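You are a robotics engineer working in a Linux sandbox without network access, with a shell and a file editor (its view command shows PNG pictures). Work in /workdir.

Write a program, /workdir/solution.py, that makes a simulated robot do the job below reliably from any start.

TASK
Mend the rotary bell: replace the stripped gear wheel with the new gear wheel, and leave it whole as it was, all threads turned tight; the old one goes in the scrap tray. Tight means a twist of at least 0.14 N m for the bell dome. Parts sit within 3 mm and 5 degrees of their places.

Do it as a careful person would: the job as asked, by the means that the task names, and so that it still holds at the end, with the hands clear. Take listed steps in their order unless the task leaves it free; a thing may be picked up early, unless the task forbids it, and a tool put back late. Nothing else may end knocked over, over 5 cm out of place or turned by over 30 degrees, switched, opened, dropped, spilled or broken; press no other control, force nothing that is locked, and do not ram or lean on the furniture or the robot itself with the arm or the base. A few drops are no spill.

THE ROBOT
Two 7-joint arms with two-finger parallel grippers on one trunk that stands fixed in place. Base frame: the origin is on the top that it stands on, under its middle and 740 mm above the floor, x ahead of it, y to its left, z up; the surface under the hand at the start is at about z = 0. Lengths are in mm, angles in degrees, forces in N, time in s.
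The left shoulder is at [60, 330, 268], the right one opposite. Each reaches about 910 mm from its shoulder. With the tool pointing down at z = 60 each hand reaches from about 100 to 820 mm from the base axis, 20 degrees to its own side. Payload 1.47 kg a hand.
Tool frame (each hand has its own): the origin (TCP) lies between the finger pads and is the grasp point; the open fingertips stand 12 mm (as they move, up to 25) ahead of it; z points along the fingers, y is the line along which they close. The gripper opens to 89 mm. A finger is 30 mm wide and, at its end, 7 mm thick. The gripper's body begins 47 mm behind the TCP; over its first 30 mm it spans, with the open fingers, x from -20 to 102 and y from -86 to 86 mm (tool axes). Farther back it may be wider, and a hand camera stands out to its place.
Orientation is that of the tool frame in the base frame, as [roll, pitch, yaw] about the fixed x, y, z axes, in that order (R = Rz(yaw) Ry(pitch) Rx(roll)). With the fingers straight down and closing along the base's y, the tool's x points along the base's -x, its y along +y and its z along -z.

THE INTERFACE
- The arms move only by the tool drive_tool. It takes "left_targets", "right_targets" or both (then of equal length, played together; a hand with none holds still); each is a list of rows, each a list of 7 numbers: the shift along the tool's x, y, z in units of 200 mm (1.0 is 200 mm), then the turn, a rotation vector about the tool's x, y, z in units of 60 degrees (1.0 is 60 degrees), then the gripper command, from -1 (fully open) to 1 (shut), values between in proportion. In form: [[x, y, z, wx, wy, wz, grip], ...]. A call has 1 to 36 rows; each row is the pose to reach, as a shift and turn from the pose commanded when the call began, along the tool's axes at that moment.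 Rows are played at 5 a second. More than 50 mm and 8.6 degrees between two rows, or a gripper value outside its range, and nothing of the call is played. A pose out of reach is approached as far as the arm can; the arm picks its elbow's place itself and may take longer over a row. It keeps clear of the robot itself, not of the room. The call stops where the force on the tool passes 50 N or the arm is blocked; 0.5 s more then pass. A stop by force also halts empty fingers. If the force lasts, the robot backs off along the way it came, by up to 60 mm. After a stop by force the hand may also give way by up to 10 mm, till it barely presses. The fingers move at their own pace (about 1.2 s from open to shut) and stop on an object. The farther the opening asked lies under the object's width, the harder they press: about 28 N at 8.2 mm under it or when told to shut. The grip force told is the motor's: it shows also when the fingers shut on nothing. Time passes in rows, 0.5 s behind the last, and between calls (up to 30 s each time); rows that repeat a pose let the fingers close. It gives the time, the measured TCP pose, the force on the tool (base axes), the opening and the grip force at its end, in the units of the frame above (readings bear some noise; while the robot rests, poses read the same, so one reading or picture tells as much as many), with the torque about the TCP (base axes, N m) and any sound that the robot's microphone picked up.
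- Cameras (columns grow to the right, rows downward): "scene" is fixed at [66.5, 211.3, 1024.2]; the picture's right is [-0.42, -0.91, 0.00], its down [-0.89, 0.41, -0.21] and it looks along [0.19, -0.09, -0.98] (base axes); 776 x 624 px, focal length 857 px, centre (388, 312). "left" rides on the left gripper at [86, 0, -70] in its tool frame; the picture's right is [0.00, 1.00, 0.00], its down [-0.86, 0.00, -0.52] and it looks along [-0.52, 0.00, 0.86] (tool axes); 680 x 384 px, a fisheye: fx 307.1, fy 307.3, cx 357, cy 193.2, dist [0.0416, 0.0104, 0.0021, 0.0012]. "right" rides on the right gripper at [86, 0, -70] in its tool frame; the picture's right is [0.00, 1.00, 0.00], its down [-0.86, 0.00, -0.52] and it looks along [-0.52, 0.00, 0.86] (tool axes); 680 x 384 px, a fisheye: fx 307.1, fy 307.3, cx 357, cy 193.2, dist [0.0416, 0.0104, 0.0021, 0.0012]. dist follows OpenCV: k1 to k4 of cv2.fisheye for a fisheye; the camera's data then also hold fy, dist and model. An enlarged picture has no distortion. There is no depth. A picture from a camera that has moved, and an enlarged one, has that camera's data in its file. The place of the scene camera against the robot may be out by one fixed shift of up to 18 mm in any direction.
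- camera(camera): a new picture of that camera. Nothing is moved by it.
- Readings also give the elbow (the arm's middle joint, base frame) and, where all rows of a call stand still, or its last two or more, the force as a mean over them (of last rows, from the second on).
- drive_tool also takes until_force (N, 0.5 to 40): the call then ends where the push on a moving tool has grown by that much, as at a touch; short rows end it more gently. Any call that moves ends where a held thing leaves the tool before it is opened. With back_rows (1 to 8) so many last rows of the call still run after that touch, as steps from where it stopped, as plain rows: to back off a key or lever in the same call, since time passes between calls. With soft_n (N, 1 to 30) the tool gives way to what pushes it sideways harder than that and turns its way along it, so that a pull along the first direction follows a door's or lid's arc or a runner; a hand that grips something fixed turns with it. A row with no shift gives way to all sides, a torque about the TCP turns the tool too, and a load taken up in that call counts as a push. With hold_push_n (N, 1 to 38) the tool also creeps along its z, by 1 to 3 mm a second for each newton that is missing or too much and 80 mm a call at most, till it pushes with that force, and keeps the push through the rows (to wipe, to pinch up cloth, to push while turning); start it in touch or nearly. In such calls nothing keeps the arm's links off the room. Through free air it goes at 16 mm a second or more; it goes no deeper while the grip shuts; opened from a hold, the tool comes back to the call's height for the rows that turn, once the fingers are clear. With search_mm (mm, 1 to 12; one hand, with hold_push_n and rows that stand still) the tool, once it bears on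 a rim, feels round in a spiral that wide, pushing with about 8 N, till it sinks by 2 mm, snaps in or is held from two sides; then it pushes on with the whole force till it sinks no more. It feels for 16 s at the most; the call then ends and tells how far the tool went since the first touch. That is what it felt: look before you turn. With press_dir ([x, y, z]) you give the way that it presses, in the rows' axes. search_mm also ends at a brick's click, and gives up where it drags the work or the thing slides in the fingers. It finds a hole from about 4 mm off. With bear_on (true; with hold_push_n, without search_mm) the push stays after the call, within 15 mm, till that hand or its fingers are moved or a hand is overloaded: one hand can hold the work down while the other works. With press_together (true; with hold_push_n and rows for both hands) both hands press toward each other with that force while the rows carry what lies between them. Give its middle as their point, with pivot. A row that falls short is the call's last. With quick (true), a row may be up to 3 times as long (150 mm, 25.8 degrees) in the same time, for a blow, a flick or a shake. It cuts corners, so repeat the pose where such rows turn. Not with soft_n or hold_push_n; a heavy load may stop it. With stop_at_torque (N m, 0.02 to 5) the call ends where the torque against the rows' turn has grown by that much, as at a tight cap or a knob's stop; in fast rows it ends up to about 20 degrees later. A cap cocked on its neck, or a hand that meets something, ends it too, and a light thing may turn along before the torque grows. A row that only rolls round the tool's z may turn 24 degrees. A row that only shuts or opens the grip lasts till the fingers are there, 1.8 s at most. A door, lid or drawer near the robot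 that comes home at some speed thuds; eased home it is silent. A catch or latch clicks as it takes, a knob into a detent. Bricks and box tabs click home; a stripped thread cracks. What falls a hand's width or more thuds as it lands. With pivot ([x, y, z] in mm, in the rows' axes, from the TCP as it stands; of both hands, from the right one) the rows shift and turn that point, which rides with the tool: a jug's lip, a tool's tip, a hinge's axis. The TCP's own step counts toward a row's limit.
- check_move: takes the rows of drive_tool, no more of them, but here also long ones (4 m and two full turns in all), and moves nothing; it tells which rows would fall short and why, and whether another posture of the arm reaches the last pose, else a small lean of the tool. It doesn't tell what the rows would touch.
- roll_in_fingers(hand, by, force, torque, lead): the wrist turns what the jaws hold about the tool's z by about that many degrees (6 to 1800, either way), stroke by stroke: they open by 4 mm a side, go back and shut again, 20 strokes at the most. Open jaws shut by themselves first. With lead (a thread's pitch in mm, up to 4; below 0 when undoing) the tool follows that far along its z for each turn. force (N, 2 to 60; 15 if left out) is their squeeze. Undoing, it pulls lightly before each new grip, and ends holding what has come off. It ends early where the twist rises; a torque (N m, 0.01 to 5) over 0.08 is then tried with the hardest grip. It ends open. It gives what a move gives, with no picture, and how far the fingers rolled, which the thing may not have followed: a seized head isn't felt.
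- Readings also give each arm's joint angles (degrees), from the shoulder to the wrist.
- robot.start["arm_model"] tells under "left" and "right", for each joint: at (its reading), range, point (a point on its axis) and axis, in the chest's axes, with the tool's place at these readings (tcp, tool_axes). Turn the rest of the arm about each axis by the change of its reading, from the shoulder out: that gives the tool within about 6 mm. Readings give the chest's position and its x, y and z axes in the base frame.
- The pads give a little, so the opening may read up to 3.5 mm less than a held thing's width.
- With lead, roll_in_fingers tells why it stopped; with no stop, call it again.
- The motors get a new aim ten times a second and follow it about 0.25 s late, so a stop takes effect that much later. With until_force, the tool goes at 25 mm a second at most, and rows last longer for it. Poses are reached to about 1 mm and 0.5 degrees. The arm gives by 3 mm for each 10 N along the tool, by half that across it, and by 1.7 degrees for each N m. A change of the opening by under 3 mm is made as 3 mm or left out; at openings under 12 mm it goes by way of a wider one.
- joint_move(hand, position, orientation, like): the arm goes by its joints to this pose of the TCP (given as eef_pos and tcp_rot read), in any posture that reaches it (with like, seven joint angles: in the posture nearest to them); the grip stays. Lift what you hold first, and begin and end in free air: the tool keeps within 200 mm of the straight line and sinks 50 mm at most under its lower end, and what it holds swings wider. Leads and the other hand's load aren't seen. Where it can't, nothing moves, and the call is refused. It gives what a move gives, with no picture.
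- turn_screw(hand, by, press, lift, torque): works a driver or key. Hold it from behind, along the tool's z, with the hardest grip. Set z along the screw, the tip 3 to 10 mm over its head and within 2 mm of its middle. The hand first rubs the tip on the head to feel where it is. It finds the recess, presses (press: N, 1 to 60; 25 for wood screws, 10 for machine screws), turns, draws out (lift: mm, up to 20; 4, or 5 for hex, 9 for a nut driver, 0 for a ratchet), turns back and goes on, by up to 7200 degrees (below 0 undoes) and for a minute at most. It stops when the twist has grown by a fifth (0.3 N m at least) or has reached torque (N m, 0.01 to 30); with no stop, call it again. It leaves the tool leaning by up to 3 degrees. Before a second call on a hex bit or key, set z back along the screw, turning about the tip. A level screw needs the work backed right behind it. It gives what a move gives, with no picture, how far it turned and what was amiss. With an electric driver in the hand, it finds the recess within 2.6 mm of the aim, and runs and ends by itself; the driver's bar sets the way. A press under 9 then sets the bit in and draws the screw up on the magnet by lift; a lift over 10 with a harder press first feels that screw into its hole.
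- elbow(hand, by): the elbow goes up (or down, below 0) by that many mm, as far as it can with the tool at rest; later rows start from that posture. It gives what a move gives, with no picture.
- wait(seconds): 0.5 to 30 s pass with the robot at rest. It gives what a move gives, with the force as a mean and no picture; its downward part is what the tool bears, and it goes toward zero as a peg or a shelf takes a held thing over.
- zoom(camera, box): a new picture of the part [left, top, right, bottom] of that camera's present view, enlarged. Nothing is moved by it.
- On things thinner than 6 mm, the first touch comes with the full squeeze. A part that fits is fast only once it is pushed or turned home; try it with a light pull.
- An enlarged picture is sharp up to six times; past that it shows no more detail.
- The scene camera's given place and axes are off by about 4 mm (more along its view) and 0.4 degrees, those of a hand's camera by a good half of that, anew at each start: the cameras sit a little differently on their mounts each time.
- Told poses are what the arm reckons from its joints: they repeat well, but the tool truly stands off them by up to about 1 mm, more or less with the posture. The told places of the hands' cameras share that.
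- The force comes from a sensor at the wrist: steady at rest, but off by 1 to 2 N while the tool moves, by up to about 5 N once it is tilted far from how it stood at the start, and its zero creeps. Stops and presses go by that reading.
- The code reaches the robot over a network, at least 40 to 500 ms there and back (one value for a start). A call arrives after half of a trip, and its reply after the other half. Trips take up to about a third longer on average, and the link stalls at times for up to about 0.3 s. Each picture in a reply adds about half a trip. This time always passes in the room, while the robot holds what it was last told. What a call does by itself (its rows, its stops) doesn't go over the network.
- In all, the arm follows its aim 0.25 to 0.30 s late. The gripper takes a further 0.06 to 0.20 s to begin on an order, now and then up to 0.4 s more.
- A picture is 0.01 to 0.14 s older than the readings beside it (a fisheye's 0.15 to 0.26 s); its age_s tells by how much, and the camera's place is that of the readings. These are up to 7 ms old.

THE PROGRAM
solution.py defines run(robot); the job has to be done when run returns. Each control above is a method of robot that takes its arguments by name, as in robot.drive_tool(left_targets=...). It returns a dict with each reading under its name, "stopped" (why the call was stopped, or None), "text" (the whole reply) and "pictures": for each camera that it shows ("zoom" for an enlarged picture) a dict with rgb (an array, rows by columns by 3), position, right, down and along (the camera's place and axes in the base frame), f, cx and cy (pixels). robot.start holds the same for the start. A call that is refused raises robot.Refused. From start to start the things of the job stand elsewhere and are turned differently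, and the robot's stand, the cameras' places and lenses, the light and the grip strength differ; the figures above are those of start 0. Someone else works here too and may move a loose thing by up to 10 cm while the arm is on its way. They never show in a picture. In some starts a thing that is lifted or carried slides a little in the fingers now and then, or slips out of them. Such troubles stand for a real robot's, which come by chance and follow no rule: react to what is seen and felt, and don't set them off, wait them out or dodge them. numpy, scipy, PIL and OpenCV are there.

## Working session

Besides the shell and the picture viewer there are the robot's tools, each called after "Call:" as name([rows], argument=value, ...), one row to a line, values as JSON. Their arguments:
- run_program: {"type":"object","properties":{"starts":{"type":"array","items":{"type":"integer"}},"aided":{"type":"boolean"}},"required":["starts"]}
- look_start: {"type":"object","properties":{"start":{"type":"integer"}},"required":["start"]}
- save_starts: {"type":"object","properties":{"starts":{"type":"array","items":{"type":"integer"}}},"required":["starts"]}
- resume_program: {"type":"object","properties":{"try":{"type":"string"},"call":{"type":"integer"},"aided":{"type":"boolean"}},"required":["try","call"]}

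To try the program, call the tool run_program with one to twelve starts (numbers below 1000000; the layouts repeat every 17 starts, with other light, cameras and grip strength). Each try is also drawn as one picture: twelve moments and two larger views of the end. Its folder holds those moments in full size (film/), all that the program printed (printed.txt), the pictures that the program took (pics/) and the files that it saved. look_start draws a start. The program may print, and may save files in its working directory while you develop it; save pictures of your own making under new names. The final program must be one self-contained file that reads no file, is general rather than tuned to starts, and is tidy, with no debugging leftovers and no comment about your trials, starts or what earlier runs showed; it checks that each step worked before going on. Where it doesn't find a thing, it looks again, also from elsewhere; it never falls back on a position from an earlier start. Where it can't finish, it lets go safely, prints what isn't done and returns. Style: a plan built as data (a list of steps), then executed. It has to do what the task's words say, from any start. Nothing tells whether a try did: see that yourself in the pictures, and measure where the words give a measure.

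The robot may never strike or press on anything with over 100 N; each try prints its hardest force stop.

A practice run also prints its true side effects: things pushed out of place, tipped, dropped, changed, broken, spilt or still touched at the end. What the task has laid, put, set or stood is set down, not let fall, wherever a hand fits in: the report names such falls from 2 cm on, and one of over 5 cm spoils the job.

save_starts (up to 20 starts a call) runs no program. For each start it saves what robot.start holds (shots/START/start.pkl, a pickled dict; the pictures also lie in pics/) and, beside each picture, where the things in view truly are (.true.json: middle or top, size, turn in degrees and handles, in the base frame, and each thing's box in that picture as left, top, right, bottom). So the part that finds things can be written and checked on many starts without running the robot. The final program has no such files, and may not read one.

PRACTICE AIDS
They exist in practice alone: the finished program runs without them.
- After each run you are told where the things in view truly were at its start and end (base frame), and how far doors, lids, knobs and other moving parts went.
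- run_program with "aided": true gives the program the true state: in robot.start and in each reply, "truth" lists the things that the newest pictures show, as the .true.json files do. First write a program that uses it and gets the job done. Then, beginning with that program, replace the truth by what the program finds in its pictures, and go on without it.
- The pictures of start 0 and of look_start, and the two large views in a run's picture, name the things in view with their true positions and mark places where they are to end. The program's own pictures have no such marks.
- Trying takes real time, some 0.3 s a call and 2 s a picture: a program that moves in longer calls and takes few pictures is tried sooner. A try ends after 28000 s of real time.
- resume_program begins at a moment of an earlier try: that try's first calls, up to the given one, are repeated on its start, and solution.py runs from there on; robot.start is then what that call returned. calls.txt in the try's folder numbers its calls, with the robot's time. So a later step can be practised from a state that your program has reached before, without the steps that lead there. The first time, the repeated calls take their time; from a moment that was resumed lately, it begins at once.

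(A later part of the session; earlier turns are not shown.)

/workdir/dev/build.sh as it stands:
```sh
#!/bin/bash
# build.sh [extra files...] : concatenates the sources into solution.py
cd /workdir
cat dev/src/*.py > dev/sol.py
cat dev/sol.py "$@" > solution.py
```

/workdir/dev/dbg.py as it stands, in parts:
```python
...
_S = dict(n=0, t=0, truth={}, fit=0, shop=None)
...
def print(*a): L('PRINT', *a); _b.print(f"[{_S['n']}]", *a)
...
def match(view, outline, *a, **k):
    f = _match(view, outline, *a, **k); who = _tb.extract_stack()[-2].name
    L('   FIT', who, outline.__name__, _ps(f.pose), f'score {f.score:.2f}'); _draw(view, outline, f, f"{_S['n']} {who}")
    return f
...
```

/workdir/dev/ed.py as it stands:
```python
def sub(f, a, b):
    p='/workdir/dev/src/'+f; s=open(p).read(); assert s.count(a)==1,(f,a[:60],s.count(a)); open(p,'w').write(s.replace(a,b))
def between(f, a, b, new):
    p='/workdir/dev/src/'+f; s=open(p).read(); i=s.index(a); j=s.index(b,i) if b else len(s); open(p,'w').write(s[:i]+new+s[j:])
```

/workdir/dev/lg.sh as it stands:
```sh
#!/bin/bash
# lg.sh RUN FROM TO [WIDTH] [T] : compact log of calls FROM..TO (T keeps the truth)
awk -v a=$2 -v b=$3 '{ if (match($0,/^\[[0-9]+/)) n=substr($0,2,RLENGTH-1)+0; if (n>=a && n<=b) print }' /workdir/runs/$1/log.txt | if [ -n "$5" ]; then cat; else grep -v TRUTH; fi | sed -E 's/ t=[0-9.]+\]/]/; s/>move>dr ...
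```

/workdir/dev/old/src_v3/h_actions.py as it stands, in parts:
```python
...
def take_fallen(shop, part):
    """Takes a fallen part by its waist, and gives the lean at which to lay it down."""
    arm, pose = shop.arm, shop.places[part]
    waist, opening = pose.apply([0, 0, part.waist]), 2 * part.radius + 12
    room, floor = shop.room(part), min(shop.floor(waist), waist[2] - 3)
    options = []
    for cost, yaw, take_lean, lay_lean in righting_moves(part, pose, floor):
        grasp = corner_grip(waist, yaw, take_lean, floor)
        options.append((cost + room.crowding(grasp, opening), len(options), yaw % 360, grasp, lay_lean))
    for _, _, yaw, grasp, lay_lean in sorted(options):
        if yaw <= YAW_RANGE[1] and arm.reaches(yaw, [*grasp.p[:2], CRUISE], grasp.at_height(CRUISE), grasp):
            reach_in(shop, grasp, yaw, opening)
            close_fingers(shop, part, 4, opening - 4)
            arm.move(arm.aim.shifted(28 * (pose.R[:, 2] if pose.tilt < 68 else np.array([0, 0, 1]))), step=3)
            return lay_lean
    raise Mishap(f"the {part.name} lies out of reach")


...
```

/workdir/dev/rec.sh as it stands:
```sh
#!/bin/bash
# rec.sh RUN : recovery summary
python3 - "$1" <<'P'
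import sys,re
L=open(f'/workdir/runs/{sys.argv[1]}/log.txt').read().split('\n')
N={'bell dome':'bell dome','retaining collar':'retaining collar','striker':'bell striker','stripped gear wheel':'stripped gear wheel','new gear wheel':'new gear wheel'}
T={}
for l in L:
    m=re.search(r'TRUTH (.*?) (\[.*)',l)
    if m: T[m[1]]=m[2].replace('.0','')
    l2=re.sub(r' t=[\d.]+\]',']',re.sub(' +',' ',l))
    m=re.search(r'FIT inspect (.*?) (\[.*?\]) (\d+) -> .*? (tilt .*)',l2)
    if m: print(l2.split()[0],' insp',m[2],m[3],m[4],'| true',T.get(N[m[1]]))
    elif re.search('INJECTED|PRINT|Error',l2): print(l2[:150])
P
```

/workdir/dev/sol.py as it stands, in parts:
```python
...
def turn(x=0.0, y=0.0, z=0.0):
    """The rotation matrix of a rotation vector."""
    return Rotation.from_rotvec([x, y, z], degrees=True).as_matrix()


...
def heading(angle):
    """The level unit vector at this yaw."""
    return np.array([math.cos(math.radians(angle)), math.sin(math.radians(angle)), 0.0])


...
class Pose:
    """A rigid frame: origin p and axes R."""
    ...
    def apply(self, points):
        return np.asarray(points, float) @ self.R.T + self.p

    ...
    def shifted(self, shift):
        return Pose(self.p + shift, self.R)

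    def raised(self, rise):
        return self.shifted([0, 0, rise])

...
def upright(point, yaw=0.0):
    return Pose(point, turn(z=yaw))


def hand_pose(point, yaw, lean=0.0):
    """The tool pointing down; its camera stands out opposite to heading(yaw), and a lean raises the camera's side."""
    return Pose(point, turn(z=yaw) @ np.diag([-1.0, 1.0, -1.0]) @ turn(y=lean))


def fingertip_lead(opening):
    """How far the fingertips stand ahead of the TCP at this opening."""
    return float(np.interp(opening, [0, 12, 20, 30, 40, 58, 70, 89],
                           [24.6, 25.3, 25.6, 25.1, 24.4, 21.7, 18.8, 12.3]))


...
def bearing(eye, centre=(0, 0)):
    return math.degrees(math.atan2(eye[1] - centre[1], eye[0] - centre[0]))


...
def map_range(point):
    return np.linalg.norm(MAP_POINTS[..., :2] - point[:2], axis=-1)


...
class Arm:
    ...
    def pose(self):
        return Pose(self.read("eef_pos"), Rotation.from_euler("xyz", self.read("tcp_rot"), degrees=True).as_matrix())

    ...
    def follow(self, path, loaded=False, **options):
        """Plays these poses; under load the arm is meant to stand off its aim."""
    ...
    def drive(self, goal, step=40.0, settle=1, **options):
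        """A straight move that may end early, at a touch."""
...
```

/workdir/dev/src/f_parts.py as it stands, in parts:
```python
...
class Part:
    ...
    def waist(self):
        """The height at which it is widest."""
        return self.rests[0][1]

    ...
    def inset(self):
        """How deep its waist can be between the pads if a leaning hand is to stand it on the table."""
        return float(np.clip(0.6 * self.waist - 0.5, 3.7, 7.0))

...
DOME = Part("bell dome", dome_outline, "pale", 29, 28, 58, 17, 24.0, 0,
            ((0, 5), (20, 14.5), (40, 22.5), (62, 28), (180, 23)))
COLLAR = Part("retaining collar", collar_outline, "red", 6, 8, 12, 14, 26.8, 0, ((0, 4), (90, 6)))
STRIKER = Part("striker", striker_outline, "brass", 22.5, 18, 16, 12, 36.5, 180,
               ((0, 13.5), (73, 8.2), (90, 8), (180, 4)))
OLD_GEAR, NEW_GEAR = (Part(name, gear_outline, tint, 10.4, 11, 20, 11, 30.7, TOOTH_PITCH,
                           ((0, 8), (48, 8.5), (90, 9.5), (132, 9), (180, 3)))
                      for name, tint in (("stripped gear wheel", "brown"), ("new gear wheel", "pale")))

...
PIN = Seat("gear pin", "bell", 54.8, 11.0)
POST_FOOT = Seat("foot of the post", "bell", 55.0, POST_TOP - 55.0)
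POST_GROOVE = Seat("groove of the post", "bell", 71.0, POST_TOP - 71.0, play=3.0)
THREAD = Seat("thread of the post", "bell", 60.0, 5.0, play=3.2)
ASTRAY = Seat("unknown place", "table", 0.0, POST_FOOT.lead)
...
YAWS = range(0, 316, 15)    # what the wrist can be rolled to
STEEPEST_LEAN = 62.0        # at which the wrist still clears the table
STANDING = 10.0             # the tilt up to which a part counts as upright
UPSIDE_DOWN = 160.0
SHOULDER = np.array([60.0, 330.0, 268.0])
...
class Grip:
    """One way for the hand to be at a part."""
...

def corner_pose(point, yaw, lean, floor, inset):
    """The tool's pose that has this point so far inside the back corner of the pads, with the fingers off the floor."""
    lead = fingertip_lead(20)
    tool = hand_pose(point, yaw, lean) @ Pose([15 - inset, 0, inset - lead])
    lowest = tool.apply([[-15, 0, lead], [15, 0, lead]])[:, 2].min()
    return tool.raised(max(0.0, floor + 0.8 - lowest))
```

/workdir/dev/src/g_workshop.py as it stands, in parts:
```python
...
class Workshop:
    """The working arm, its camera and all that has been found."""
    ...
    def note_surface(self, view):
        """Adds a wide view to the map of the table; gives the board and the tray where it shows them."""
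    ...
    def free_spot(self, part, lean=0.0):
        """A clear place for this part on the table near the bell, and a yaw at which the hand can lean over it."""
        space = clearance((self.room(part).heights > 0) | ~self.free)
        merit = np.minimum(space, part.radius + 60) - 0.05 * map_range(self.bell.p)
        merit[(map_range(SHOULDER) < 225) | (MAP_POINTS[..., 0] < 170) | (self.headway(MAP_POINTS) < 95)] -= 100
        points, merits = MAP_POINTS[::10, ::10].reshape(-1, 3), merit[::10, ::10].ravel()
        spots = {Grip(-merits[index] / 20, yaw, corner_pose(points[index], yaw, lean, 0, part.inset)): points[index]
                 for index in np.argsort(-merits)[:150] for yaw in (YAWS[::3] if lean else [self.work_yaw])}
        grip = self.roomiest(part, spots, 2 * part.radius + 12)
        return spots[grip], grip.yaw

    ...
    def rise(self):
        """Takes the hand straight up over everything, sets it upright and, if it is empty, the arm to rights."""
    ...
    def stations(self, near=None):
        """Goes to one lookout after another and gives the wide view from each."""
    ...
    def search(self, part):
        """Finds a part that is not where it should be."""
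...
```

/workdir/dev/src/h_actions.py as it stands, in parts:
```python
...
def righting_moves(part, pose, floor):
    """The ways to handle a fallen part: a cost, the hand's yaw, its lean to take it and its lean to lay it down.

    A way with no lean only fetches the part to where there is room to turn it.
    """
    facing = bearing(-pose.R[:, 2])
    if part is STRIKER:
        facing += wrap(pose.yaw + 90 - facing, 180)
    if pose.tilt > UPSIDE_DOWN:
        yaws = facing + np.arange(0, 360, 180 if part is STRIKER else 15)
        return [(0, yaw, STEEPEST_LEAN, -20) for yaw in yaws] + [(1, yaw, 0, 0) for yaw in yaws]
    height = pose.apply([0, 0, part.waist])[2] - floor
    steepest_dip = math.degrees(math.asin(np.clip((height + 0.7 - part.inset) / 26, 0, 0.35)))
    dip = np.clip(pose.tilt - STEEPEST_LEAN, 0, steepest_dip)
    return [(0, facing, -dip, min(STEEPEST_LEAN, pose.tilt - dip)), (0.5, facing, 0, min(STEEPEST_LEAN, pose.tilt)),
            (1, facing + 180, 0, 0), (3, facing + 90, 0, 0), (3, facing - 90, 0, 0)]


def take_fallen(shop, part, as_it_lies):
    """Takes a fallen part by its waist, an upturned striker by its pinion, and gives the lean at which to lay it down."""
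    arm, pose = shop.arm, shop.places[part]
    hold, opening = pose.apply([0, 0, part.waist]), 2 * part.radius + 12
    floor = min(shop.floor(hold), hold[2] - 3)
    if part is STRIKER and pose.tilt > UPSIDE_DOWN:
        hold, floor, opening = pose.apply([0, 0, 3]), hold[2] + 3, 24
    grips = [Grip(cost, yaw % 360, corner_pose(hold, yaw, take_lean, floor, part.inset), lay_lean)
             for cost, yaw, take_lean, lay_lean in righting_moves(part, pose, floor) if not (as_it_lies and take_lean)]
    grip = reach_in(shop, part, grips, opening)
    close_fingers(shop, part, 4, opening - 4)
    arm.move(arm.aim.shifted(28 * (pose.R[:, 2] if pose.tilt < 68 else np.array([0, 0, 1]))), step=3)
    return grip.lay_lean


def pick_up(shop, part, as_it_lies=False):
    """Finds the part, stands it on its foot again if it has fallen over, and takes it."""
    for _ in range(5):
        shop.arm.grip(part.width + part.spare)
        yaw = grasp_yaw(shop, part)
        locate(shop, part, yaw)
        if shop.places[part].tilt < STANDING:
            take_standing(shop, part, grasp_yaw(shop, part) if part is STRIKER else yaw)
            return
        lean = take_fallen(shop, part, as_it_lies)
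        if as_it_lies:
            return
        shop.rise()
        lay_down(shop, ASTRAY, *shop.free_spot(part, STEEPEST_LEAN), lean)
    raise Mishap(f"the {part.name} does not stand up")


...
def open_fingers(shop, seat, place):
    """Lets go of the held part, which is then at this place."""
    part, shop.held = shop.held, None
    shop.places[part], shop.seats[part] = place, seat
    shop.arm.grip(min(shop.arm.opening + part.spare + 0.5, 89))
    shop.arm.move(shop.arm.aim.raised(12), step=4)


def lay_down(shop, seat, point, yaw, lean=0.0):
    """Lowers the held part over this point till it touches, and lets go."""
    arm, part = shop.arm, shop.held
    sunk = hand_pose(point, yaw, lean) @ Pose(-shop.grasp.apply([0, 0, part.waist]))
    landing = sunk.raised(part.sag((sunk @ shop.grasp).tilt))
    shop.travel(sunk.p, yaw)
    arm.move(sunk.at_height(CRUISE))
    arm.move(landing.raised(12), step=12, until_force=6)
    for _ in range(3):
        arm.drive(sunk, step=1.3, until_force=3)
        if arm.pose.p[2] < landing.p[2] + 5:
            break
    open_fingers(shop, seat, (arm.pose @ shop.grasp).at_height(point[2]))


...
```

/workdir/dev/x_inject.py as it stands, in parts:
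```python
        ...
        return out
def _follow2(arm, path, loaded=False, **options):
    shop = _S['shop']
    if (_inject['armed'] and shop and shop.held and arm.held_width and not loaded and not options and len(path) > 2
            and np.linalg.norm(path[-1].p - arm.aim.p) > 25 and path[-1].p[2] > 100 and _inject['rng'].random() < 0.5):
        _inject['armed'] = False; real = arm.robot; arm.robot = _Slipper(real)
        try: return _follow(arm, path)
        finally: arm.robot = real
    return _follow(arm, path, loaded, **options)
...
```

```bash
cd /workdir; dev/rec.sh 034_start4 | cut -c1-150 | tail -14; echo; dev/rec.sh 034_start8 | cut -c1-150; echo;  dev/rec.sh 034_start5 | cut -c1-150 | tail -15
```

```text
[246]  insp [318. 6. 55.] 14 tilt 0.3 mid [318. 5.5 60. ] like 0.48 score 0.34 49s | true [318, 6, 61] -81 0
[400] INJECTED bell dome
[401] PRINT start the dome on its thread: the part slipped out of the fingers
[415]  insp [200. 119. 0.] 14 tilt 40.6 mid [226. 107.4 28.4] like 0.00 score 0.11 13s | true [241, 50, 14] -116 180
[426]  insp [240. 48. 0.] 12 tilt 178.7 mid [241.4 49.5 13.9] like 0.70 score 0.51 10s | true [241, 50, 14] -116 180
[443] PRINT start the dome on its thread: the part slipped out of the fingers
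[457]  insp [180. -60. 0.] 14 tilt 35.9 mid [200.6 -31.9 22.7] like 0.49 score 0.31 12s | true [203, -34, 14] 132 180
[493]  insp [ 200. -123. 0.] 14 tilt 179.3 mid [ 200.1 -116.8 14.2] like 0.81 score 0.61 11s | true [200, -116, 14] 97 180
[523]  insp [ 200. -125. 0.] 14 tilt 63.2 mid [209.2 -95.9 32.2] like 0.28 score 0.16 10s | true [202, -81, 14] 60 180
[534]  insp [202. -84. 0.] 12 tilt 179.3 mid [202.2 -81.8 14.4] like 0.87 score 0.67 6s | true [202, -81, 14] 60 180
[567]  insp [ 201. -125. 0.] 14 tilt 177.7 mid [197.2 -92.1 0.8] like 0.25 score 0.15 12s | true [199, -81, 14] 83 180
[578]  insp [198. -82. 0.] 12 tilt 179.5 mid [199.4 -81.3 14.2] like 0.75 score 0.55 9s | true [199, -81, 14] 83 180
[588] PRINT start the dome on its thread: the part slipped out of the fingers
[592] PRINT Not done: start the dome on its thread; turn the dome tight; take the hand clear

[75] INJECTED bell dome
[76] PRINT unscrew the dome and set it aside: the part slipped out of the fingers
[90]  insp [200. 120. 0.] 14 tilt 38.7 mid [224.8 120.7 28.9] like 0.00 score 0.11 10s | true [240, 63, 14] -142 180
[101]  insp [240. 60. 0.] 12 tilt 179.9 mid [240.4 63.4 14.6] like 0.80 score 0.62 8s | true [240, 63, 14] -142 180
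[138]  insp [405. -60. 0.] 14 tilt 37.8 mid [378. -59.7 29.1] like 0.19 score 0.15 8s | true [361, -60, 14] 119 180
[149]  insp [362. -62. 0.] 12 tilt 179.8 mid [360.9 -59.4 14.4] like 0.78 score 0.58 6s | true [361, -60, 14] 119 180
[185]  insp [405. -60. 0.] 14 tilt 62.0 mid [378. -59.4 33.4] like 0.22 score 0.16 9s | true [362, -61, 14] 113 180
[196]  insp [362. -62. 0.] 12 tilt 179.8 mid [362.3 -60.8 14.2] like 0.75 score 0.56 6s | true [362, -61, 14] 113 180
[233]  insp [405. -60. 0.] 14 tilt 37.8 mid [378.3 -62.5 28.7] like 0.24 score 0.15 8s | true [362, -63, 14] 118 180
[244]  insp [362. -64. 0.] 12 tilt 179.8 mid [361.8 -62.7 14.5] like 0.91 score 0.71 6s | true [362, -63, 14] 118 180
[279]  insp [405. -60. 0.] 14 tilt 37.3 mid [378.1 -61.9 29.3] like 0.18 score 0.15 6s | true [361, -62, 14] 127 180
[290]  insp [362. -64. 0.] 12 tilt 179.9 mid [361.5 -62. 14.6] like 0.88 score 0.68 5s | true [361, -62, 14] 127 180
[309] PRINT unscrew the dome and set it aside: the bell dome does not stand up
[325]  insp [405. -60. 0.] 14 tilt 63.0 mid [375.3 -52.1 29.2] like 0.20 score 0.14 9s | true [360, -59, 14] 85 180
[336]  insp [360. -62. 0.] 12 tilt 179.5 mid [360.4 -59.2 14.7] like 0.84 score 0.65 10s | true [360, -59, 14] 85 180
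[372]  insp [406. -60. 0.] 14 tilt 36.9 mid [378.6 -60.2 29.5] like 0.20 score 0.16 11s | true [361, -60, 14] 96 180
[383]  insp [362. -62. 0.] 12 tilt 179.6 mid [361.3 -60.2 14.1] like 0.88 score 0.69 10s | true [361, -60, 14] 96 180
[393] PRINT unscrew the dome and set it aside: the part slipped out of the fingers
[398] PRINT Not done: unscrew the dome and set it aside; measure the opened bell; put the collar on its peg; put the striker on its peg; measure the g

[374]  insp [339. 283. 10.] 14 tilt 94.3 mid [347.2 311.3 3.9] like 0.00 score 0.19 8s | true [411, 298, 7] -40 73
[385]  insp [408. 294. 0.] 12 tilt 72.5 mid [411.1 297.3 6.3] like 0.68 score 0.59 7s | true [411, 298, 7] -40 73
[419]  insp [472. 341. 0.] 14 tilt 73.1 mid [465.5 333.2 7.5] like 0.68 score 0.55 12s | true [466, 334, 7] -88 73
[458]  insp [459. 339. 0.] 14 tilt 76.2 mid [471. 321.2 11.8] like 0.00 score 0.19 13s | true [488, 322, 9] 54 180
[469]  insp [484. 318. 0.] 12 tilt 178.8 mid [487.9 321.1 9.2] like 0.72 score 0.57 12s | true [488, 322, 9] 54 180
[507]  insp [439. 399. 0.] 14 tilt 179.4 mid [439.1 398.4 8.6] like 0.78 score 0.63 13s | true [439, 399, 9] 134 180
[546]  insp [449. 410. 0.] 14 tilt 179.1 mid [436.6 396.9 8.8] like 0.72 score 0.57 9s | true [436, 397, 9] 136 180
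[592] PRINT put the striker back: the wrist did not turn
[633]  insp [340. -73. 0.] 14 tilt 177.3 mid [340.8 -53.5 9.2] like 0.65 score 0.50 10s | true [341, -52, 9] 1 180
[667]  insp [460. 340. 0.] 14 tilt 178.9 mid [459.4 339.7 8.9] like 0.80 score 0.66 12s | true [459, 340, 9] 88 180
[701]  insp [474. 341. 0.] 14 tilt 179.2 mid [455.2 339.4 8.5] like 0.76 score 0.61 14s | true [455, 340, 9] 90 180
[737]  insp [460. 340. 0.] 14 tilt 179.1 mid [460.2 338.9 8.9] like 0.72 score 0.58 14s | true [460, 340, 9] 90 180
[773]  insp [461. 339. 0.] 14 tilt 178.9 mid [460.1 338.2 8.7] like 0.79 score 0.65 14s | true [460, 339, 9] 90 180
[798] PRINT put the striker back: the striker does not stand up
[800] PRINT Not done: put the striker back; put the collar back; snap the collar home; start the dome on its thread; turn the dome tight; take the han
```

```bash
cd /workdir; for f in runs/01[0-9]_*/log.txt runs/02[0-7]_*/log.txt; do grep -H -m1 -E 'left the tool|slipped' $f | cut -c1-60 | while read l; do n=$(echo "$l" | sed -E 's/.*:\[([0-9]+).*/\1/'); r=$(echo $f | cut -d/ -f2); echo "== $r $n"; dev/lg.sh $r $((n-1)) $((n+1)) 150 T | grep -v '>zoom'; done; done 2>/dev/null | head -70
```

```text
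== 020_start17 246
[245] snap_collar>drive 7 {uf 3} pos [318.3, 119.7, 105.7] yaw -90.0 F [-1.5, -0.4, 1.5] Tz 0.0 op 4.8 12.8 ["left joints allow a turn about the tool'
[245] TRUTH retaining collar [318.0, 120.0, 77.0] -89.0 0
[246] snap_collar>press>drive 4 pos [318.8, 119.5, 104.1] yaw -89.9 F [0.3, 0.3, 0.3] Tz 0.01 op 13.3 0.8 ["left joints allow a turn about the tool's 
[247] snap_collar>press>drive 4 pos [318.6, 119.1, 105.4] yaw -90.0 F [0.1, 0.2, 0.4] Tz 0.0 op 11.8 0.6 ["left joints allow a turn about the tool's z
[247] TRUTH retaining collar [318.0, 120.0, 77.0] -86.0 0
== 023_start11 301
[300] snap_collar>press>drive 4 pos [317.5, -29.2, 103.6] yaw -89.7 F [0.3, 1.0, 0.7] Tz 0.0 op 12.0 0.0 
[300] TRUTH retaining collar [318.0, -30.0, 77.0] -94.0 0
[301] snap_collar>press>drive 4 pos [317.8, -29.8, 104.9] yaw -89.8 F [0.4, 0.8, 0.5] Tz 0.01 op 12.0 0.2 ['stopped in row 3: the held thing left the 
[301] TRUTH retaining collar [318.0, -30.0, 77.0] -96.0 0
[302] snap_collar>press>drive 4 pos [317.8, -30.6, 105.2] yaw -89.8 F [-1.1, 1.4, 4.4] Tz 0.01 op 4.8 5.3 
[302] TRUTH retaining collar [318.0, -30.0, 77.0] -86.0 0
== 023_start3 260
[259] snap_collar>press>drive 5 pos [267.8, 69.4, 104.7] yaw -90.3 F [-3.3, 2.2, 21.3] Tz -0.04 op 4.8 16.4 ['heard: snap']
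[259] TRUTH retaining collar [268.0, 70.0, 76.0] -85.0 0
[260] snap_collar>press>drive 5 pos [268.8, 69.3, 104.6] yaw -90.3 F [-0.2, 0.1, 0.2] Tz 0.0 op 6.4 0.0 ['stopped in row 5: the held thing left the to
[260] TRUTH retaining collar [268.0, 70.0, 75.0] -85.0 0
[261] snap_collar>grip 1 pos [268.9, 69.2, 104.6] yaw -90.3 F [-0.1, 0.2, 0.3] Tz 0.0 op 20.4 0.1 
== 023_start4 301
[300] pick_up>mv 4 pos [207.7, 110.5, 33.6] yaw -165.4 F [-0.9, -0.4, -1.6] Tz -0.01 op 58.1 25.0 
[300] TRUTH bell dome [208.0, 111.0, 22.0] 128.0 0
[301] find_seat>travel>mv 7 pos [207.5, 110.9, 133.0] yaw -165.5 F [-0.3, -0.3, -1.1] Tz -0.01 op 47.9 0.0 ['stopped in row 6: the held thing left the
[301] TRUTH bell dome [208.0, 110.0, 14.0] 130.0 0
[301] PRINT start the dome on its thread: the part slipped out of the fingers
[302] pick_up>grip 1 pos [207.6, 110.8, 132.9] yaw -165.4 F [-0.8, -0.2, -1.2] Tz -0.02 op 75.2 0.1 
== 023_start6 275
[274] snap_collar>press>drive 5 pos [267.6, 170.3, 102.5] yaw -89.5 F [0.0, 1.2, 17.4] Tz 0.0 op 11.6 18.1 ['heard: snap']
[274] TRUTH retaining collar [268.0, 170.0, 75.0] -88.0 1
[275] snap_collar>press>drive 5 pos [267.8, 170.0, 104.3] yaw -89.5 F [-1.0, 0.1, 1.1] Tz 0.01 op 6.8 0.0 ['stopped in row 5: the held thing left the 
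[275] TRUTH retaining collar [268.0, 170.0, 75.0] -88.0 0
[276] snap_collar>grip 1 pos [267.8, 170.0, 104.2] yaw -89.5 F [-0.6, -0.3, -0.1] Tz 0.01 op 19.9 0.0 
== 023_start8 92
[91] FIT sight_in_hand collar [389.42 280.01 49.35] yaw -90.1 tilt 1.0 score 0.84
[91] GRASP retaining collar [-0. -0.52 26.34] -> [-0.38 -0.38 26.36] lean [-0.5 0.2] turn [-0.1 0.3 0. ]
[92] lower>mv 4 {uf 6} pos [388.3, 279.4, 59.3] yaw -90.0 F [-0.1, -0.1, 0.0] Tz 0.0 op 2.4 0.0 ['stopped in row 3: the held thing left the tool; the 
[92] TRUTH retaining collar [388.0, 291.0, 16.0] 43.0 90
[92] PRINT put the collar on its peg: the part slipped out of the fingers
[93] pick_up>grip 1 pos [388.1, 279.3, 59.4] yaw -90.0 F [0.0, -0.1, -0.2] Tz 0.01 op 26.2 0.0 
== 025_start102 137
[136] FIT sight_board board [387.51 289.42 -0.95] yaw 90.2 tilt 0.0 score 0.76
[137] find_seat>mv 2 pos [387.5, 333.8, 141.9] yaw -89.6 F [0.6, -0.4, 0.0] Tz 0.01 op 5.9 0.0 ['heard: thud', 'stopped in row 2: the held thing left 
[137] TRUTH bell striker [404.0, 402.0, 9.0] 54.0 180
[137] PRINT put the striker on its peg: the part slipped out of the fingers
[138] pick_up>grip 1 pos [387.5, 333.6, 141.8] yaw -89.6 F [0.2, -0.3, -0.1] Tz 0.0 op 28.0 0.1 
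== 025_start106 248
[247] pick_up>mv 8 pos [388.8, 233.9, 64.9] yaw -89.9 F [-0.2, -0.1, -0.1] Tz -0.01 op 16.0 27.0 
[247] TRUTH bell striker [389.0, 233.0, 38.0] -90.0 0
[248] find_seat>travel>mv 5 pos [388.5, 233.9, 123.3] yaw -89.9 F [-0.2, 0.0, 0.3] Tz -0.01 op 5.3 0.0 ['stopped in row 4: the held thing left the too
[248] TRUTH bell striker [388.0, 234.0, 19.0] -91.0 0
[248] PRINT put the striker back: the part slipped out of the fingers
[249] pick_up>grip 1 pos [388.6, 233.9, 123.2] yaw -89.9 F [0.1, -0.2, 0.1] Tz 0.0 op 28.0 0.2 
== 027_start3 310
[309] pick_up>take_standing>mv 4 pos [199.4, -79.3, 31.8] yaw -90.1 F [-0.2, 0.0, -0.3] Tz -0.01 op 58.0 24.4 
[309] TRUTH bell dome [200.0, -79.0, 22.0] -139.0 0
[310] travel>rise>mv 7 pos [198.7, -80.2, 142.0] yaw -90.1 F [-0.3, 0.1, 0.1] Tz -0.01 op 48.4 0.0 ['stopped in row 7: the held thing left the tool; t
[310] TRUTH bell dome [237.0, -84.0, 14.0] -143.0 0
[310] PRINT start the dome on its thread: the part slipped out of the fingers
[311] let_go>open_fingers>grip 1 pos [198.8, -80.2, 141.9] yaw -90.1 F [-0.3, 0.1, 0.3] Tz -0.01 op 65.2 0.1 
```

```bash
cd /workdir; dev/lg.sh 034_start5 388 409 150 T | grep -v check | sed -E 's/_follow2//; s/TRUTH bell striker//' | cut -c1-130; echo ...; dev/lg.sh 034_start5 668 692 150 T | grep -v check | sed -E 's/_follow2//; s/TRUTH bell striker//' | cut -c1-130
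```

```text
[388] travel>mv> 7 pos [267.8, 69.4, 142.2] yaw -90.0 F [0.6, -0.1, 0.4] Tz -0.02 op 56.8 0.0 
[389] reach_in>travel>swing> 8 pos [268.1, 69.9, 141.9] yaw 50.1 F [0.6, -0.3, 0.5] Tz -0.01 op 56.8 0.0 
[390] travel>mv> 9 pos [413.4, 300.3, 143.1] yaw 50.2 F [0.5, -0.2, 0.5] Tz -0.01 op 56.8 0.0 
[391] reach_in>mv> 2 pos [414.2, 300.6, 141.7] yaw 50.2 F [0.5, 0.0, 0.7] Tz -0.01 op 56.8 0.1 
[392] reach_in>mv> 12 {uf 5} pos [414.3, 299.6, 36.6] yaw 50.2 F [0.7, -0.2, 0.6] Tz -0.01 op 56.8 0.1 
[393] take_fallen>reach_in>drive> 8 {uf 4} pos [413.3, 299.9, 26.2] yaw 50.2 F [0.7, -0.1, 0.6] Tz -0.02 op 56.8 0.0 
[394] take_fallen>close_fingers>grip> 1 pos [413.7, 300.0, 26.4] yaw 50.2 F [0.4, -0.1, 0.8] Tz -0.02 op 43.9 27.2 
[394]  [412.0, 298.0, 7.0] -40.0 73
[395] take_fallen>mv> 11 pos [413.4, 300.4, 54.9] yaw 50.2 F [0.5, -0.4, 0.3] Tz -0.03 op 43.9 26.9 
[395]  [412.0, 298.0, 35.0] -40.0 73
[396] rise>mv> 6 pos [413.4, 300.0, 142.4] yaw 50.2 F [0.5, -0.2, 0.0] Tz -0.01 op 43.9 27.1 
[396]  [411.0, 298.0, 123.0] -40.0 73
[397]  [412.0, 298.0, 122.0] -40.0 73
[398] travel>mv> 8 pos [267.5, 69.9, 141.0] yaw 50.2 F [0.6, 0.0, 0.4] Tz -0.01 op 43.9 27.0 
[398]  [266.0, 68.0, 121.0] -40.0 73
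[399] lay_down>travel>swing> 3 pos [267.9, 70.0, 140.8] yaw -0.3 F [0.5, -0.1, 0.5] Tz -0.02 op 43.9 27.1 
[399]  [265.0, 70.0, 121.0] -90.0 73
[400] travel>mv> 11 pos [468.0, 340.5, 142.4] yaw -0.1 F [0.4, 0.0, 0.3] Tz -0.01 op 43.9 27.3 
[400]  [466.0, 341.0, 123.0] -90.0 73
[401] lay_down>mv> 2 pos [468.5, 339.5, 142.2] yaw -0.1 F [0.4, -0.2, 0.4] Tz -0.02 op 43.9 27.5 
[401]  [466.0, 340.0, 123.0] -90.0 73
[402] lay_down>mv> 10 {uf 6} pos [467.4, 339.5, 38.8] yaw -0.1 F [0.3, -0.3, 0.7] Tz -0.01 op 43.9 27.6 
[402]  [465.0, 340.0, 19.0] -90.0 73
[403] pick_up>lay_down>drive> 17 {uf 3} pos [467.8, 340.0, 26.3] yaw -0.1 F [0.3, -0.1, 0.8] Tz -0.01 op 43.9 27.4 ['stopped in ro
[403]  [465.0, 340.0, 7.0] -90.0 72
[404] lay_down>open_fingers>grip> 1 pos [467.9, 340.0, 26.2] yaw -0.1 F [0.6, 0.1, 0.7] Tz -0.01 op 56.4 0.0 
[404]  [465.0, 340.0, 7.0] -90.0 73
[405] open_fingers>mv> 4 pos [467.7, 339.9, 38.3] yaw -0.1 F [0.6, -0.1, 0.8] Tz -0.03 op 56.4 0.1 
[406] put_on>pick_up>grip> 1 pos [467.7, 339.9, 38.2] yaw 0.1 F [0.6, 0.0, 0.7] Tz -0.02 op 27.6 0.0 
[406]  [466.0, 334.0, 7.0] -88.0 73
[407] rise>mv> 7 pos [467.3, 340.0, 142.1] yaw 0.1 F [0.6, 0.0, 0.7] Tz -0.01 op 27.6 0.1 
[408] locate>search>grip> 1 pos [467.4, 340.1, 141.9] yaw 0.1 F [0.5, 0.1, 0.6] Tz -0.02 op 59.5 0.0 
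...
[669] take_fallen>reach_in>grip> 1 pos [550.2, 340.2, 142.0] yaw -89.9 F [0.1, 0.0, 1.4] Tz -0.04 op 24.4 0.0 
[670] travel>mv> 11 pos [267.2, 70.7, 141.5] yaw -89.9 F [0.0, 0.0, 1.4] Tz -0.03 op 24.4 0.2 
[671] reach_in>travel>swing> 5 pos [267.4, 69.8, 141.4] yaw -1.9 F [0.1, 0.2, 1.2] Tz -0.04 op 24.4 0.0 
[672] travel>mv> 11 pos [447.8, 340.6, 141.5] yaw -2.2 F [-0.2, -0.3, 1.3] Tz -0.04 op 24.4 0.1 
[673] reach_in>mv> 9 pos [447.2, 339.5, 141.2] yaw -1.7 F [-0.6, -0.2, 2.1] Tz 0.0 op 24.4 0.0 
[674] reach_in>mv> 11 {uf 5} pos [446.7, 340.5, 43.4] yaw -1.7 F [-0.7, -0.4, 2.2] Tz 0.02 op 24.4 0.0 
[675] take_fallen>reach_in>drive> 8 {uf 4} pos [447.0, 340.2, 33.6] yaw -2.7 F [-0.7, -0.4, 2.2] Tz 0.01 op 24.4 0.0 
[676] take_fallen>close_fingers>grip> 1 pos [447.0, 340.2, 33.6] yaw -2.7 F [-0.7, -0.3, 2.5] Tz 0.01 op 8.5 28.4 
[677] take_fallen>mv> 11 pos [447.0, 339.8, 61.7] yaw -2.7 F [-0.8, -0.1, 1.5] Tz -0.01 op 8.5 28.0 
[677]  [459.0, 340.0, 37.0] 88.0 180
[678] rise>mv> 6 pos [446.6, 340.7, 141.7] yaw -2.7 F [-0.9, -0.4, 1.6] Tz 0.02 op 8.5 28.3 
[678]  [459.0, 340.0, 117.0] 88.0 180
[679] pick_up>rise>drive> 9 pos [447.1, 340.9, 141.9] yaw -2.3 F [-0.1, 0.4, 1.3] Tz -0.04 op 8.5 27.8 
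[679]  [431.0, 341.0, 119.0] 88.0 118
[681] travel>mv> 4 pos [487.0, 340.1, 142.8] yaw -0.2 F [-0.3, -0.1, 1.1] Tz -0.03 op 8.5 28.0 
[681]  [471.0, 340.0, 120.0] 90.0 118
[682] lay_down>mv> 4 pos [486.8, 339.3, 141.6] yaw 0.1 F [-0.3, -0.2, 1.2] Tz -0.04 op 8.5 27.8 
[682]  [464.0, 339.0, 126.0] 90.0 98
[683] lay_down>mv> 10 {uf 6} pos [486.6, 341.0, 35.7] yaw 0.1 F [-0.3, -0.6, 1.2] Tz -0.07 op 8.5 28.0 
[683]  [464.0, 341.0, 20.0] 90.0 98
[684] pick_up>lay_down>drive> 16 {uf 3} pos [487.4, 340.6, 28.5] yaw 0.1 F [-0.3, -0.3, 2.0] Tz -0.05 op 8.5 28.3 ['stopped in row
[684]  [465.0, 340.0, 13.0] 90.0 98
[685] lay_down>open_fingers>grip> 1 pos [487.8, 340.5, 28.8] yaw 0.0 F [0.2, -1.1, 2.8] Tz -0.07 op 21.2 0.0 
[685]  [455.0, 340.0, 9.0] 90.0 180
[686] open_fingers>mv> 4 pos [487.0, 340.6, 40.7] yaw 0.1 F [-0.2, -0.1, 1.4] Tz -0.04 op 21.2 0.0 
[687] put_on>pick_up>grip> 1 pos [487.0, 340.5, 40.6] yaw 0.2 F [-0.1, -0.1, 1.5] Tz -0.05 op 28.3 0.0 
[688] rise>mv> 7 pos [487.4, 340.2, 142.0] yaw 0.2 F [-0.3, -0.3, 1.4] Tz -0.05 op 28.3 0.1 
[689] search>rise>drive> 4 pos [487.5, 340.3, 141.9] yaw -0.2 F [-0.2, -0.1, 1.5] Tz -0.03 op 28.3 0.0 
[690] locate>search>grip> 1 pos [487.5, 340.3, 141.8] yaw -0.2 F [-0.2, 0.0, 1.4] Tz -0.04 op 60.5 0.1 
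[692] travel>mv> 10 pos [267.9, 69.6, 141.3] yaw -0.2 F [0.0, -0.4, 1.6] Tz -0.04 op 60.5 0.1 
```

```bash
cd /workdir; cat dev/x_lib.py dev/x_slip.py; dev/lg.sh 034_start5 426 447 150 T | grep -v check | sed -E 's/_follow2//; s/TRUTH bell striker//' | cut -c1-120
```

```text
def toss(shop, rng, near=None):
    """opens the fingers during a carry, as a slip would"""
    arm, part = shop.arm, shop.held
    shop.rise()
    f = shop.free_spot(part)[0] if near is None else near
    h = rng.uniform(100, 142); a = rng.uniform(0, 360)
    s = f + [0, 0, h] - heading(a) * 20; g = s + heading(a) * rng.choice([30, 60])
    shop.travel(s, arm.yaw); arm.move(hand_pose(s, arm.yaw))
    n = 3
    rows = [arm.row(hand_pose(s + (g - s) * k / n, arm.yaw)) for k in range(1, n + 1)]
    for r in rows: r[6] = 1 - 2 * (part.width + 14) / 89
    arm.reading = shop.robot.drive_tool(left_targets=rows + [rows[-1]] * 3); arm.aim = arm.pose; arm.held_width = None
    arm.grip(arm.jaw); arm.jaw = arm.opening
    L('TOSSED', part.name)
    let_go(shop)
def trial(shop, part):
    n0 = _S['n']
    ok = attempt(shop, 'recover ' + part.name, pick_up, part)
    print('RECOVER', part.name, ok, 'calls', _S['n'] - n0)
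    return ok
TRIES = 2
def _run(robot):
    shop = Workshop(robot)
    for step in PLAN[:3]:
        if not attempt(shop, *step): return
    rng = np.random.default_rng(int(abs(robot.start['left_eef_pos'][0]) * 10))
    pick_up(shop, NEW_GEAR)
    for _ in range(3):
        toss(shop, rng)
        if not trial(shop, NEW_GEAR): return
        shop.rise(); shop.sight_in_hand()
[426] reach_in>mv> 12 {uf 5} pos [451.4, 332.4, 37.2] yaw -177.5 F [0.6, -0.2, 1.0] Tz -0.01 op 56.4 0.0 
[427] take_fallen>reach_in>drive> 8 {uf 4} pos [452.0, 332.4, 28.4] yaw -177.5 F [0.8, -0.2, 1.0] Tz -0.02 op 56.4 0.1 
[428] reach_in>centre_on>drive> 2 pos [451.9, 332.6, 27.1] yaw -177.5 F [0.8, -0.1, 1.0] Tz -0.03 op 56.4 0.0 
[429] reach_in>centre_on>drive> 2 pos [450.8, 332.0, 28.2] yaw -177.8 F [0.8, -0.2, 0.9] Tz -0.03 op 56.4 0.0 
[430] reach_in>centre_on>drive> 2 pos [452.2, 332.4, 27.4] yaw -177.7 F [0.6, -0.2, 0.9] Tz -0.02 op 56.4 0.1 
[431] take_fallen>close_fingers>grip> 1 pos [452.0, 332.3, 27.4] yaw -177.8 F [0.6, -0.2, 1.2] Tz -0.02 op 43.9 27.7 
[431]  [466.0, 333.0, 7.0] -88.0 73
[432] take_fallen>mv> 11 pos [451.6, 332.9, 55.9] yaw -177.7 F [0.6, -0.2, 0.7] Tz -0.02 op 43.9 27.4 
[432]  [466.0, 334.0, 35.0] -88.0 73
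[433] rise>mv> 6 pos [451.6, 332.6, 142.2] yaw -177.8 F [0.4, -0.1, 0.7] Tz -0.02 op 43.9 27.9 
[433]  [465.0, 333.0, 122.0] -88.0 73
[434] pick_up>rise>drive> 2 pos [451.7, 332.5, 142.2] yaw -177.8 F [0.6, -0.3, 1.3] Tz -0.02 op 43.9 27.4 
[434]  [464.0, 333.0, 120.0] -88.0 67
[435]  [463.0, 333.0, 120.0] -88.0 67
[436] travel>mv> 10 pos [267.9, 69.2, 142.6] yaw -177.7 F [0.8, -0.1, 0.6] Tz -0.02 op 43.9 27.7 
[436]  [280.0, 70.0, 121.0] -88.0 67
[437] lay_down>travel>swing> 9 pos [268.2, 69.4, 142.3] yaw -7.9 F [0.8, -0.2, 0.9] Tz -0.01 op 43.9 27.6 
[437]  [256.0, 71.0, 120.0] 81.0 67
[438] travel>mv> 11 pos [446.2, 341.5, 142.5] yaw 0.3 F [0.7, -0.5, 0.8] Tz -0.02 op 43.9 28.3 
[438]  [434.0, 341.0, 121.0] 90.0 67
[439] lay_down>mv> 9 pos [446.0, 339.9, 142.4] yaw -0.2 F [0.1, -0.5, 1.2] Tz 0.04 op 43.9 27.5 
[439]  [460.0, 340.0, 122.0] 83.0 6
[440] lay_down>mv> 10 {uf 6} pos [446.1, 340.2, 40.3] yaw -0.2 F [0.0, -0.5, 1.2] Tz 0.04 op 43.9 27.9 
[440]  [460.0, 340.0, 20.0] 83.0 6
[441] pick_up>lay_down>drive> 21 {uf 3} pos [446.3, 339.6, 29.8] yaw -0.2 F [0.0, -0.6, 2.4] Tz 0.04 op 43.9 27.3 ['stop
[441]  [460.0, 339.0, 9.0] 83.0 6
[442] lay_down>open_fingers>grip> 1 pos [446.3, 339.6, 29.8] yaw -0.2 F [-0.1, -0.4, 1.6] Tz 0.04 op 56.8 0.0 
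[442]  [459.0, 339.0, 9.0] 83.0 0
[443] open_fingers>mv> 4 pos [446.3, 339.9, 41.7] yaw -0.2 F [-0.3, -0.5, 1.3] Tz 0.04 op 56.8 0.1 
[444] put_on>pick_up>grip> 1 pos [446.4, 339.9, 41.5] yaw -0.2 F [-0.2, -0.4, 1.3] Tz 0.03 op 27.6 0.1 
[444]  [488.0, 322.0, 9.0] 54.0 180
[445] rise>mv> 7 pos [446.0, 340.3, 142.4] yaw -0.2 F [-0.1, -0.7, 1.4] Tz 0.07 op 27.6 0.0 
[446] search>rise>drive> 9 pos [446.3, 340.4, 142.4] yaw -0.2 F [0.3, -0.4, 0.9] Tz -0.02 op 27.6 0.1 
[447] locate>search>grip> 1 pos [446.2, 340.6, 142.3] yaw -0.1 F [0.4, -0.3, 1.0] Tz -0.02 op 59.5 0.1 
```

```bash
cd /workdir; python3 - <<'E'
import sys; sys.path.insert(0,'/workdir/dev')
from ed import *
between('f_parts.py','def corner_pose',None,'''def corner_pose(part, waist, yaw, lean, floor):
    """The tool's pose that has a part's waist just inside the back corner of the pads, clear of the floor."""
    lead, inset = fingertip_lead(2 * part.radius), part.inset
    tool = hand_pose(waist, yaw, lean) @ Pose([15 - inset, 0, inset - lead])
    lowest = tool.apply([[-15, 0, lead], [15, 0, lead]])[:, 2].min()
    return tool.raised(max(0.0, floor + 0.8 - lowest))


''')
sub('f_parts.py','''        """How deep its waist can be between the pads if a leaning hand is to stand it on the table."""
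        return float(np.clip(0.6 * self.waist - 0.5, 3.7, 7.0))''','''        """How deep its waist goes between the pads when a leaning hand is to stand it on the table."""
        return float(np.clip(0.4 * self.radius, 3.7, 7.0))''')
sub('f_parts.py','''STEEPEST_LEAN = 62.0        # at which the wrist still clears the table
''','''STEEPEST_LEAN = 62.0        # at which the wrist still clears the table
BACKWARD_LEAN = -26.0       # at which the camera does
''')
sub('g_workshop.py','corner_pose(points[index], yaw, lean, 0, part.inset))','corner_pose(part, points[index], yaw, lean, 0))')
sub('h_actions.py','''    hold, opening = pose.apply([0, 0, part.waist]), 2 * part.radius + 12
    floor = min(shop.floor(hold), hold[2] - 3)
    if part is STRIKER and pose.tilt > UPSIDE_DOWN:
        hold, floor, opening = pose.apply([0, 0, 3]), hold[2] + 3, 24
    grips = [Grip(cost, yaw % 360, corner_pose(hold, yaw, take_lean, floor, part.inset), lay_lean)
''','''    waist, opening = pose.apply([0, 0, part.waist]), 2 * part.radius + 12
    floor = min(shop.floor(waist), waist[2] - 3)
    grips = [Grip(cost, yaw % 360, corner_pose(part, waist, yaw, take_lean, floor), lay_lean)
''')
sub('h_actions.py','"""Takes a fallen part by its waist, an upturned striker by its pinion, and gives','"""Takes a fallen part by its waist, and gives')
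sub('h_actions.py','STEEPEST_LEAN, -20) for','STEEPEST_LEAN, BACKWARD_LEAN) for')
sub('h_actions.py','''        lay_down(shop, ASTRAY, *shop.free_spot(part, STEEPEST_LEAN), lean)
''','''        lay_down(shop, ASTRAY, *shop.free_spot(part, STEEPEST_LEAN), lean)
        shop.rise()
''')
sub('h_actions.py','''def lay_down(shop, seat''','''def roll_over(shop):
    """Presses the rim of the dome, held on edge, to the table and drags it, so that it turns between the pads."""
    arm = shop.arm
    way = heading(bearing(-(arm.pose @ shop.grasp).R[:, 2]))
    arm.follow([arm.aim.shifted(step * way) for step in np.arange(0, 37, 1.2)], loaded=True,
               hold_push_n=14, press_dir=(-arm.aim.R[2]).tolist())
    arm.drive(Pose(arm.pose.p, arm.aim.R), step=3, loaded=True)


def lay_down(shop, seat''')
sub('h_actions.py','''            break
    open_fingers(shop, seat, (arm.pose''','''            break
    if part is DOME and 60 < (arm.pose @ shop.grasp).tilt < 120:
        roll_over(shop)
    open_fingers(shop, seat, (arm.pose''')
sub('f_parts.py','(62, 28), (180, 23))','(62, 28), (180, 23))')
E
cat > dev/mkstate.py <<'E'
"""mkstate.py RUN CALL 'code' : experiment that rebuilds the shop's state at that call and runs the code."""
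import sys,re
run,call,code=sys.argv[1],int(sys.argv[2]),sys.argv[3]
T={}; st=None
for l in open(f'/workdir/runs/{run}/log.txt'):
    m=re.match(r'\[(\d+)',l)
    if m and int(m[1])>call: break
    if 'STATE' in l: st=l
    m=re.search(r'TRUTH (.*?) (\[.*\]) (\S+) (\S+)',l)
    if m: T[m[1]]=(eval(m[2]),float(m[3]),float(m[4]))
v=[[float(x) for x in g.split()] for g in re.findall(r'\[([-\d. e]+)\]',st[st.index('STATE'):])]
N={'bell dome':'DOME','retaining collar':'COLLAR','bell striker':'STRIKER','stripped gear wheel':'OLD_GEAR','new gear wheel':'NEW_GEAR'}
print(f'''
def _run(robot):
    shop = _S['shop'] = Workshop(robot); arm = shop.arm
    arm.posture = np.array([-54.7, -35.1, 41.2, 128.1, 22.6, 80.4])
    shop.correction = Pose({v[0]}, turn(*{v[1]})); shop.bell = upright({v[2]}, -90)
    for _, view in zip(range(5), shop.stations()): shop.note_surface(view)
    shop.homes = {{THREAD: upright([0, 0, 60]), POST_GROOVE: upright([0, 0, 71]), POST_FOOT: upright([0, 0, 55]), PIN: upright([14.5, 0, 54.8])}}''')
for k,(c,y,t) in T.items():
    if k in N:
        print(f"    shop.places[{N[k]}] = upright(np.array({c}) - [0, 0, {N[k]}.height / 2], {y}); shop.seats[{N[k]}] = ASTRAY; shop.free |= map_range(np.array({c})) < {N[k]}.radius + 25 if {c[2]} < 15 else False")
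print('    '+code.replace('\n','\n    '))
E
python3 dev/mkstate.py 034_start8 101 'TRIES=1; attempt(shop, Step("dome", pick_up, (DOME,)))' > /tmp/x.py; echo "TRIES=1" >> /tmp/x.py; dev/build.sh dev/dbg.py /tmp/x.py; cat /tmp/x.py | cut -c1-150 | tail -6
```

```text
    shop.places[DOME] = upright(np.array([240.0, 63.0, 14.0]) - [0, 0, DOME.height / 2], -142.0); shop.seats[DOME] = ASTRAY; shop.free |= map_range(np
    shop.places[STRIKER] = upright(np.array([318.0, 120.0, 64.0]) - [0, 0, STRIKER.height / 2], -90.0); shop.seats[STRIKER] = ASTRAY; shop.free |= map
    shop.places[COLLAR] = upright(np.array([318.0, 120.0, 75.0]) - [0, 0, COLLAR.height / 2], -90.0); shop.seats[COLLAR] = ASTRAY; shop.free |= map_ra
    shop.places[OLD_GEAR] = upright(np.array([318.0, 105.0, 61.0]) - [0, 0, OLD_GEAR.height / 2], -90.0); shop.seats[OLD_GEAR] = ASTRAY; shop.free |= 
    TRIES=1; attempt(shop, Step("dome", pick_up, (DOME,)))
TRIES=1
```

Call:
resume_program(try="034_start8", call=100, aided=true)

```text
start 8: the program ran to its end; ended at 464 s after 120 calls; force stops 1, the hardest at 55 N; side effects: bell dome is still touched; picture: runs/035_start8/film.png
truly, at the start (base frame, mm): new gear wheel middle [218.0, 23.0, 6.0], turned 6.0 degrees; bell dome middle [318.0, 120.0, 74.0], turned -90.0 degrees; bell scrap top [261.0, -98.0, 4.0], turned -61.0 degrees; thumb lever middle [296.0, 136.0, 56.0], turned to -0.0 degrees (shut 0.0, open 24.0); bell leaflet middle [576.0, 208.0, 133.0], turned -96.0 degrees; bell parts board middle [388.0, 290.0, 10.0], turned -90.0 degrees; blue plug middle [387.0, -188.0, 6.0], turned 90.0 degrees; scrap tray middle [261.0, -98.0, 13.0], turned -61.0 degrees; blue plug middle [387.0, -252.0, 6.0], turned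 90.0 degrees; blue lead middle [288.0, -220.0, 3.0]; black plug middle [387.0, -298.0, 6.0], turned 90.0 degrees; black lead middle [287.0, -330.0, 3.0]; black plug middle [387.0, -362.0, 6.0], turned 90.0 degrees; white plug middle [387.0, -407.0, 6.0], turned 90.0 degrees
truly, at the end (base frame, mm): new gear wheel middle [218.0, 23.0, 6.0], turned 6.0 degrees; bell striker middle [318.0, 120.0, 64.0], turned -90.0 degrees; retaining collar middle [318.0, 120.0, 75.0], turned -90.0 degrees; bell dome middle [300.0, 298.0, 52.0], turned 79.0 degrees; stripped gear wheel middle [318.0, 105.0, 61.0], turned -90.0 degrees; bell scrap top [261.0, -98.0, 4.0], turned -61.0 degrees; bell parts board middle [388.0, 290.0, 10.0], turned -90.0 degrees; thumb lever middle [296.0, 136.0, 56.0], turned to -0.0 degrees (shut 0.0, open 24.0); bell leaflet middle [576.0, 208.0, 133.0], turned -96.0 degrees; pedal ball race middle [265.0, 643.0, 23.0], turned -90.0 degrees; pedal ball race middle [328.0, 650.0, 23.0], turned -90.0 degrees; white plug middle [387.0, -407.0, 6.0], turned 90.0 degrees; black lead middle [287.0, -330.0, 3.0]; black plug middle [387.0, -362.0, 6.0], turned 90.0 degrees; scrap tray middle [261.0, -98.0, 13.0], turned -61.0 degrees; black plug middle [387.0, -298.0, 6.0], turned 90.0 degrees
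truly, parts that move: thumb lever turns from 0 (shut) to 24 (open) degrees: -0 at the start, -0 to -0 on the way, -0 at the end
calls 120 t 464.0
```

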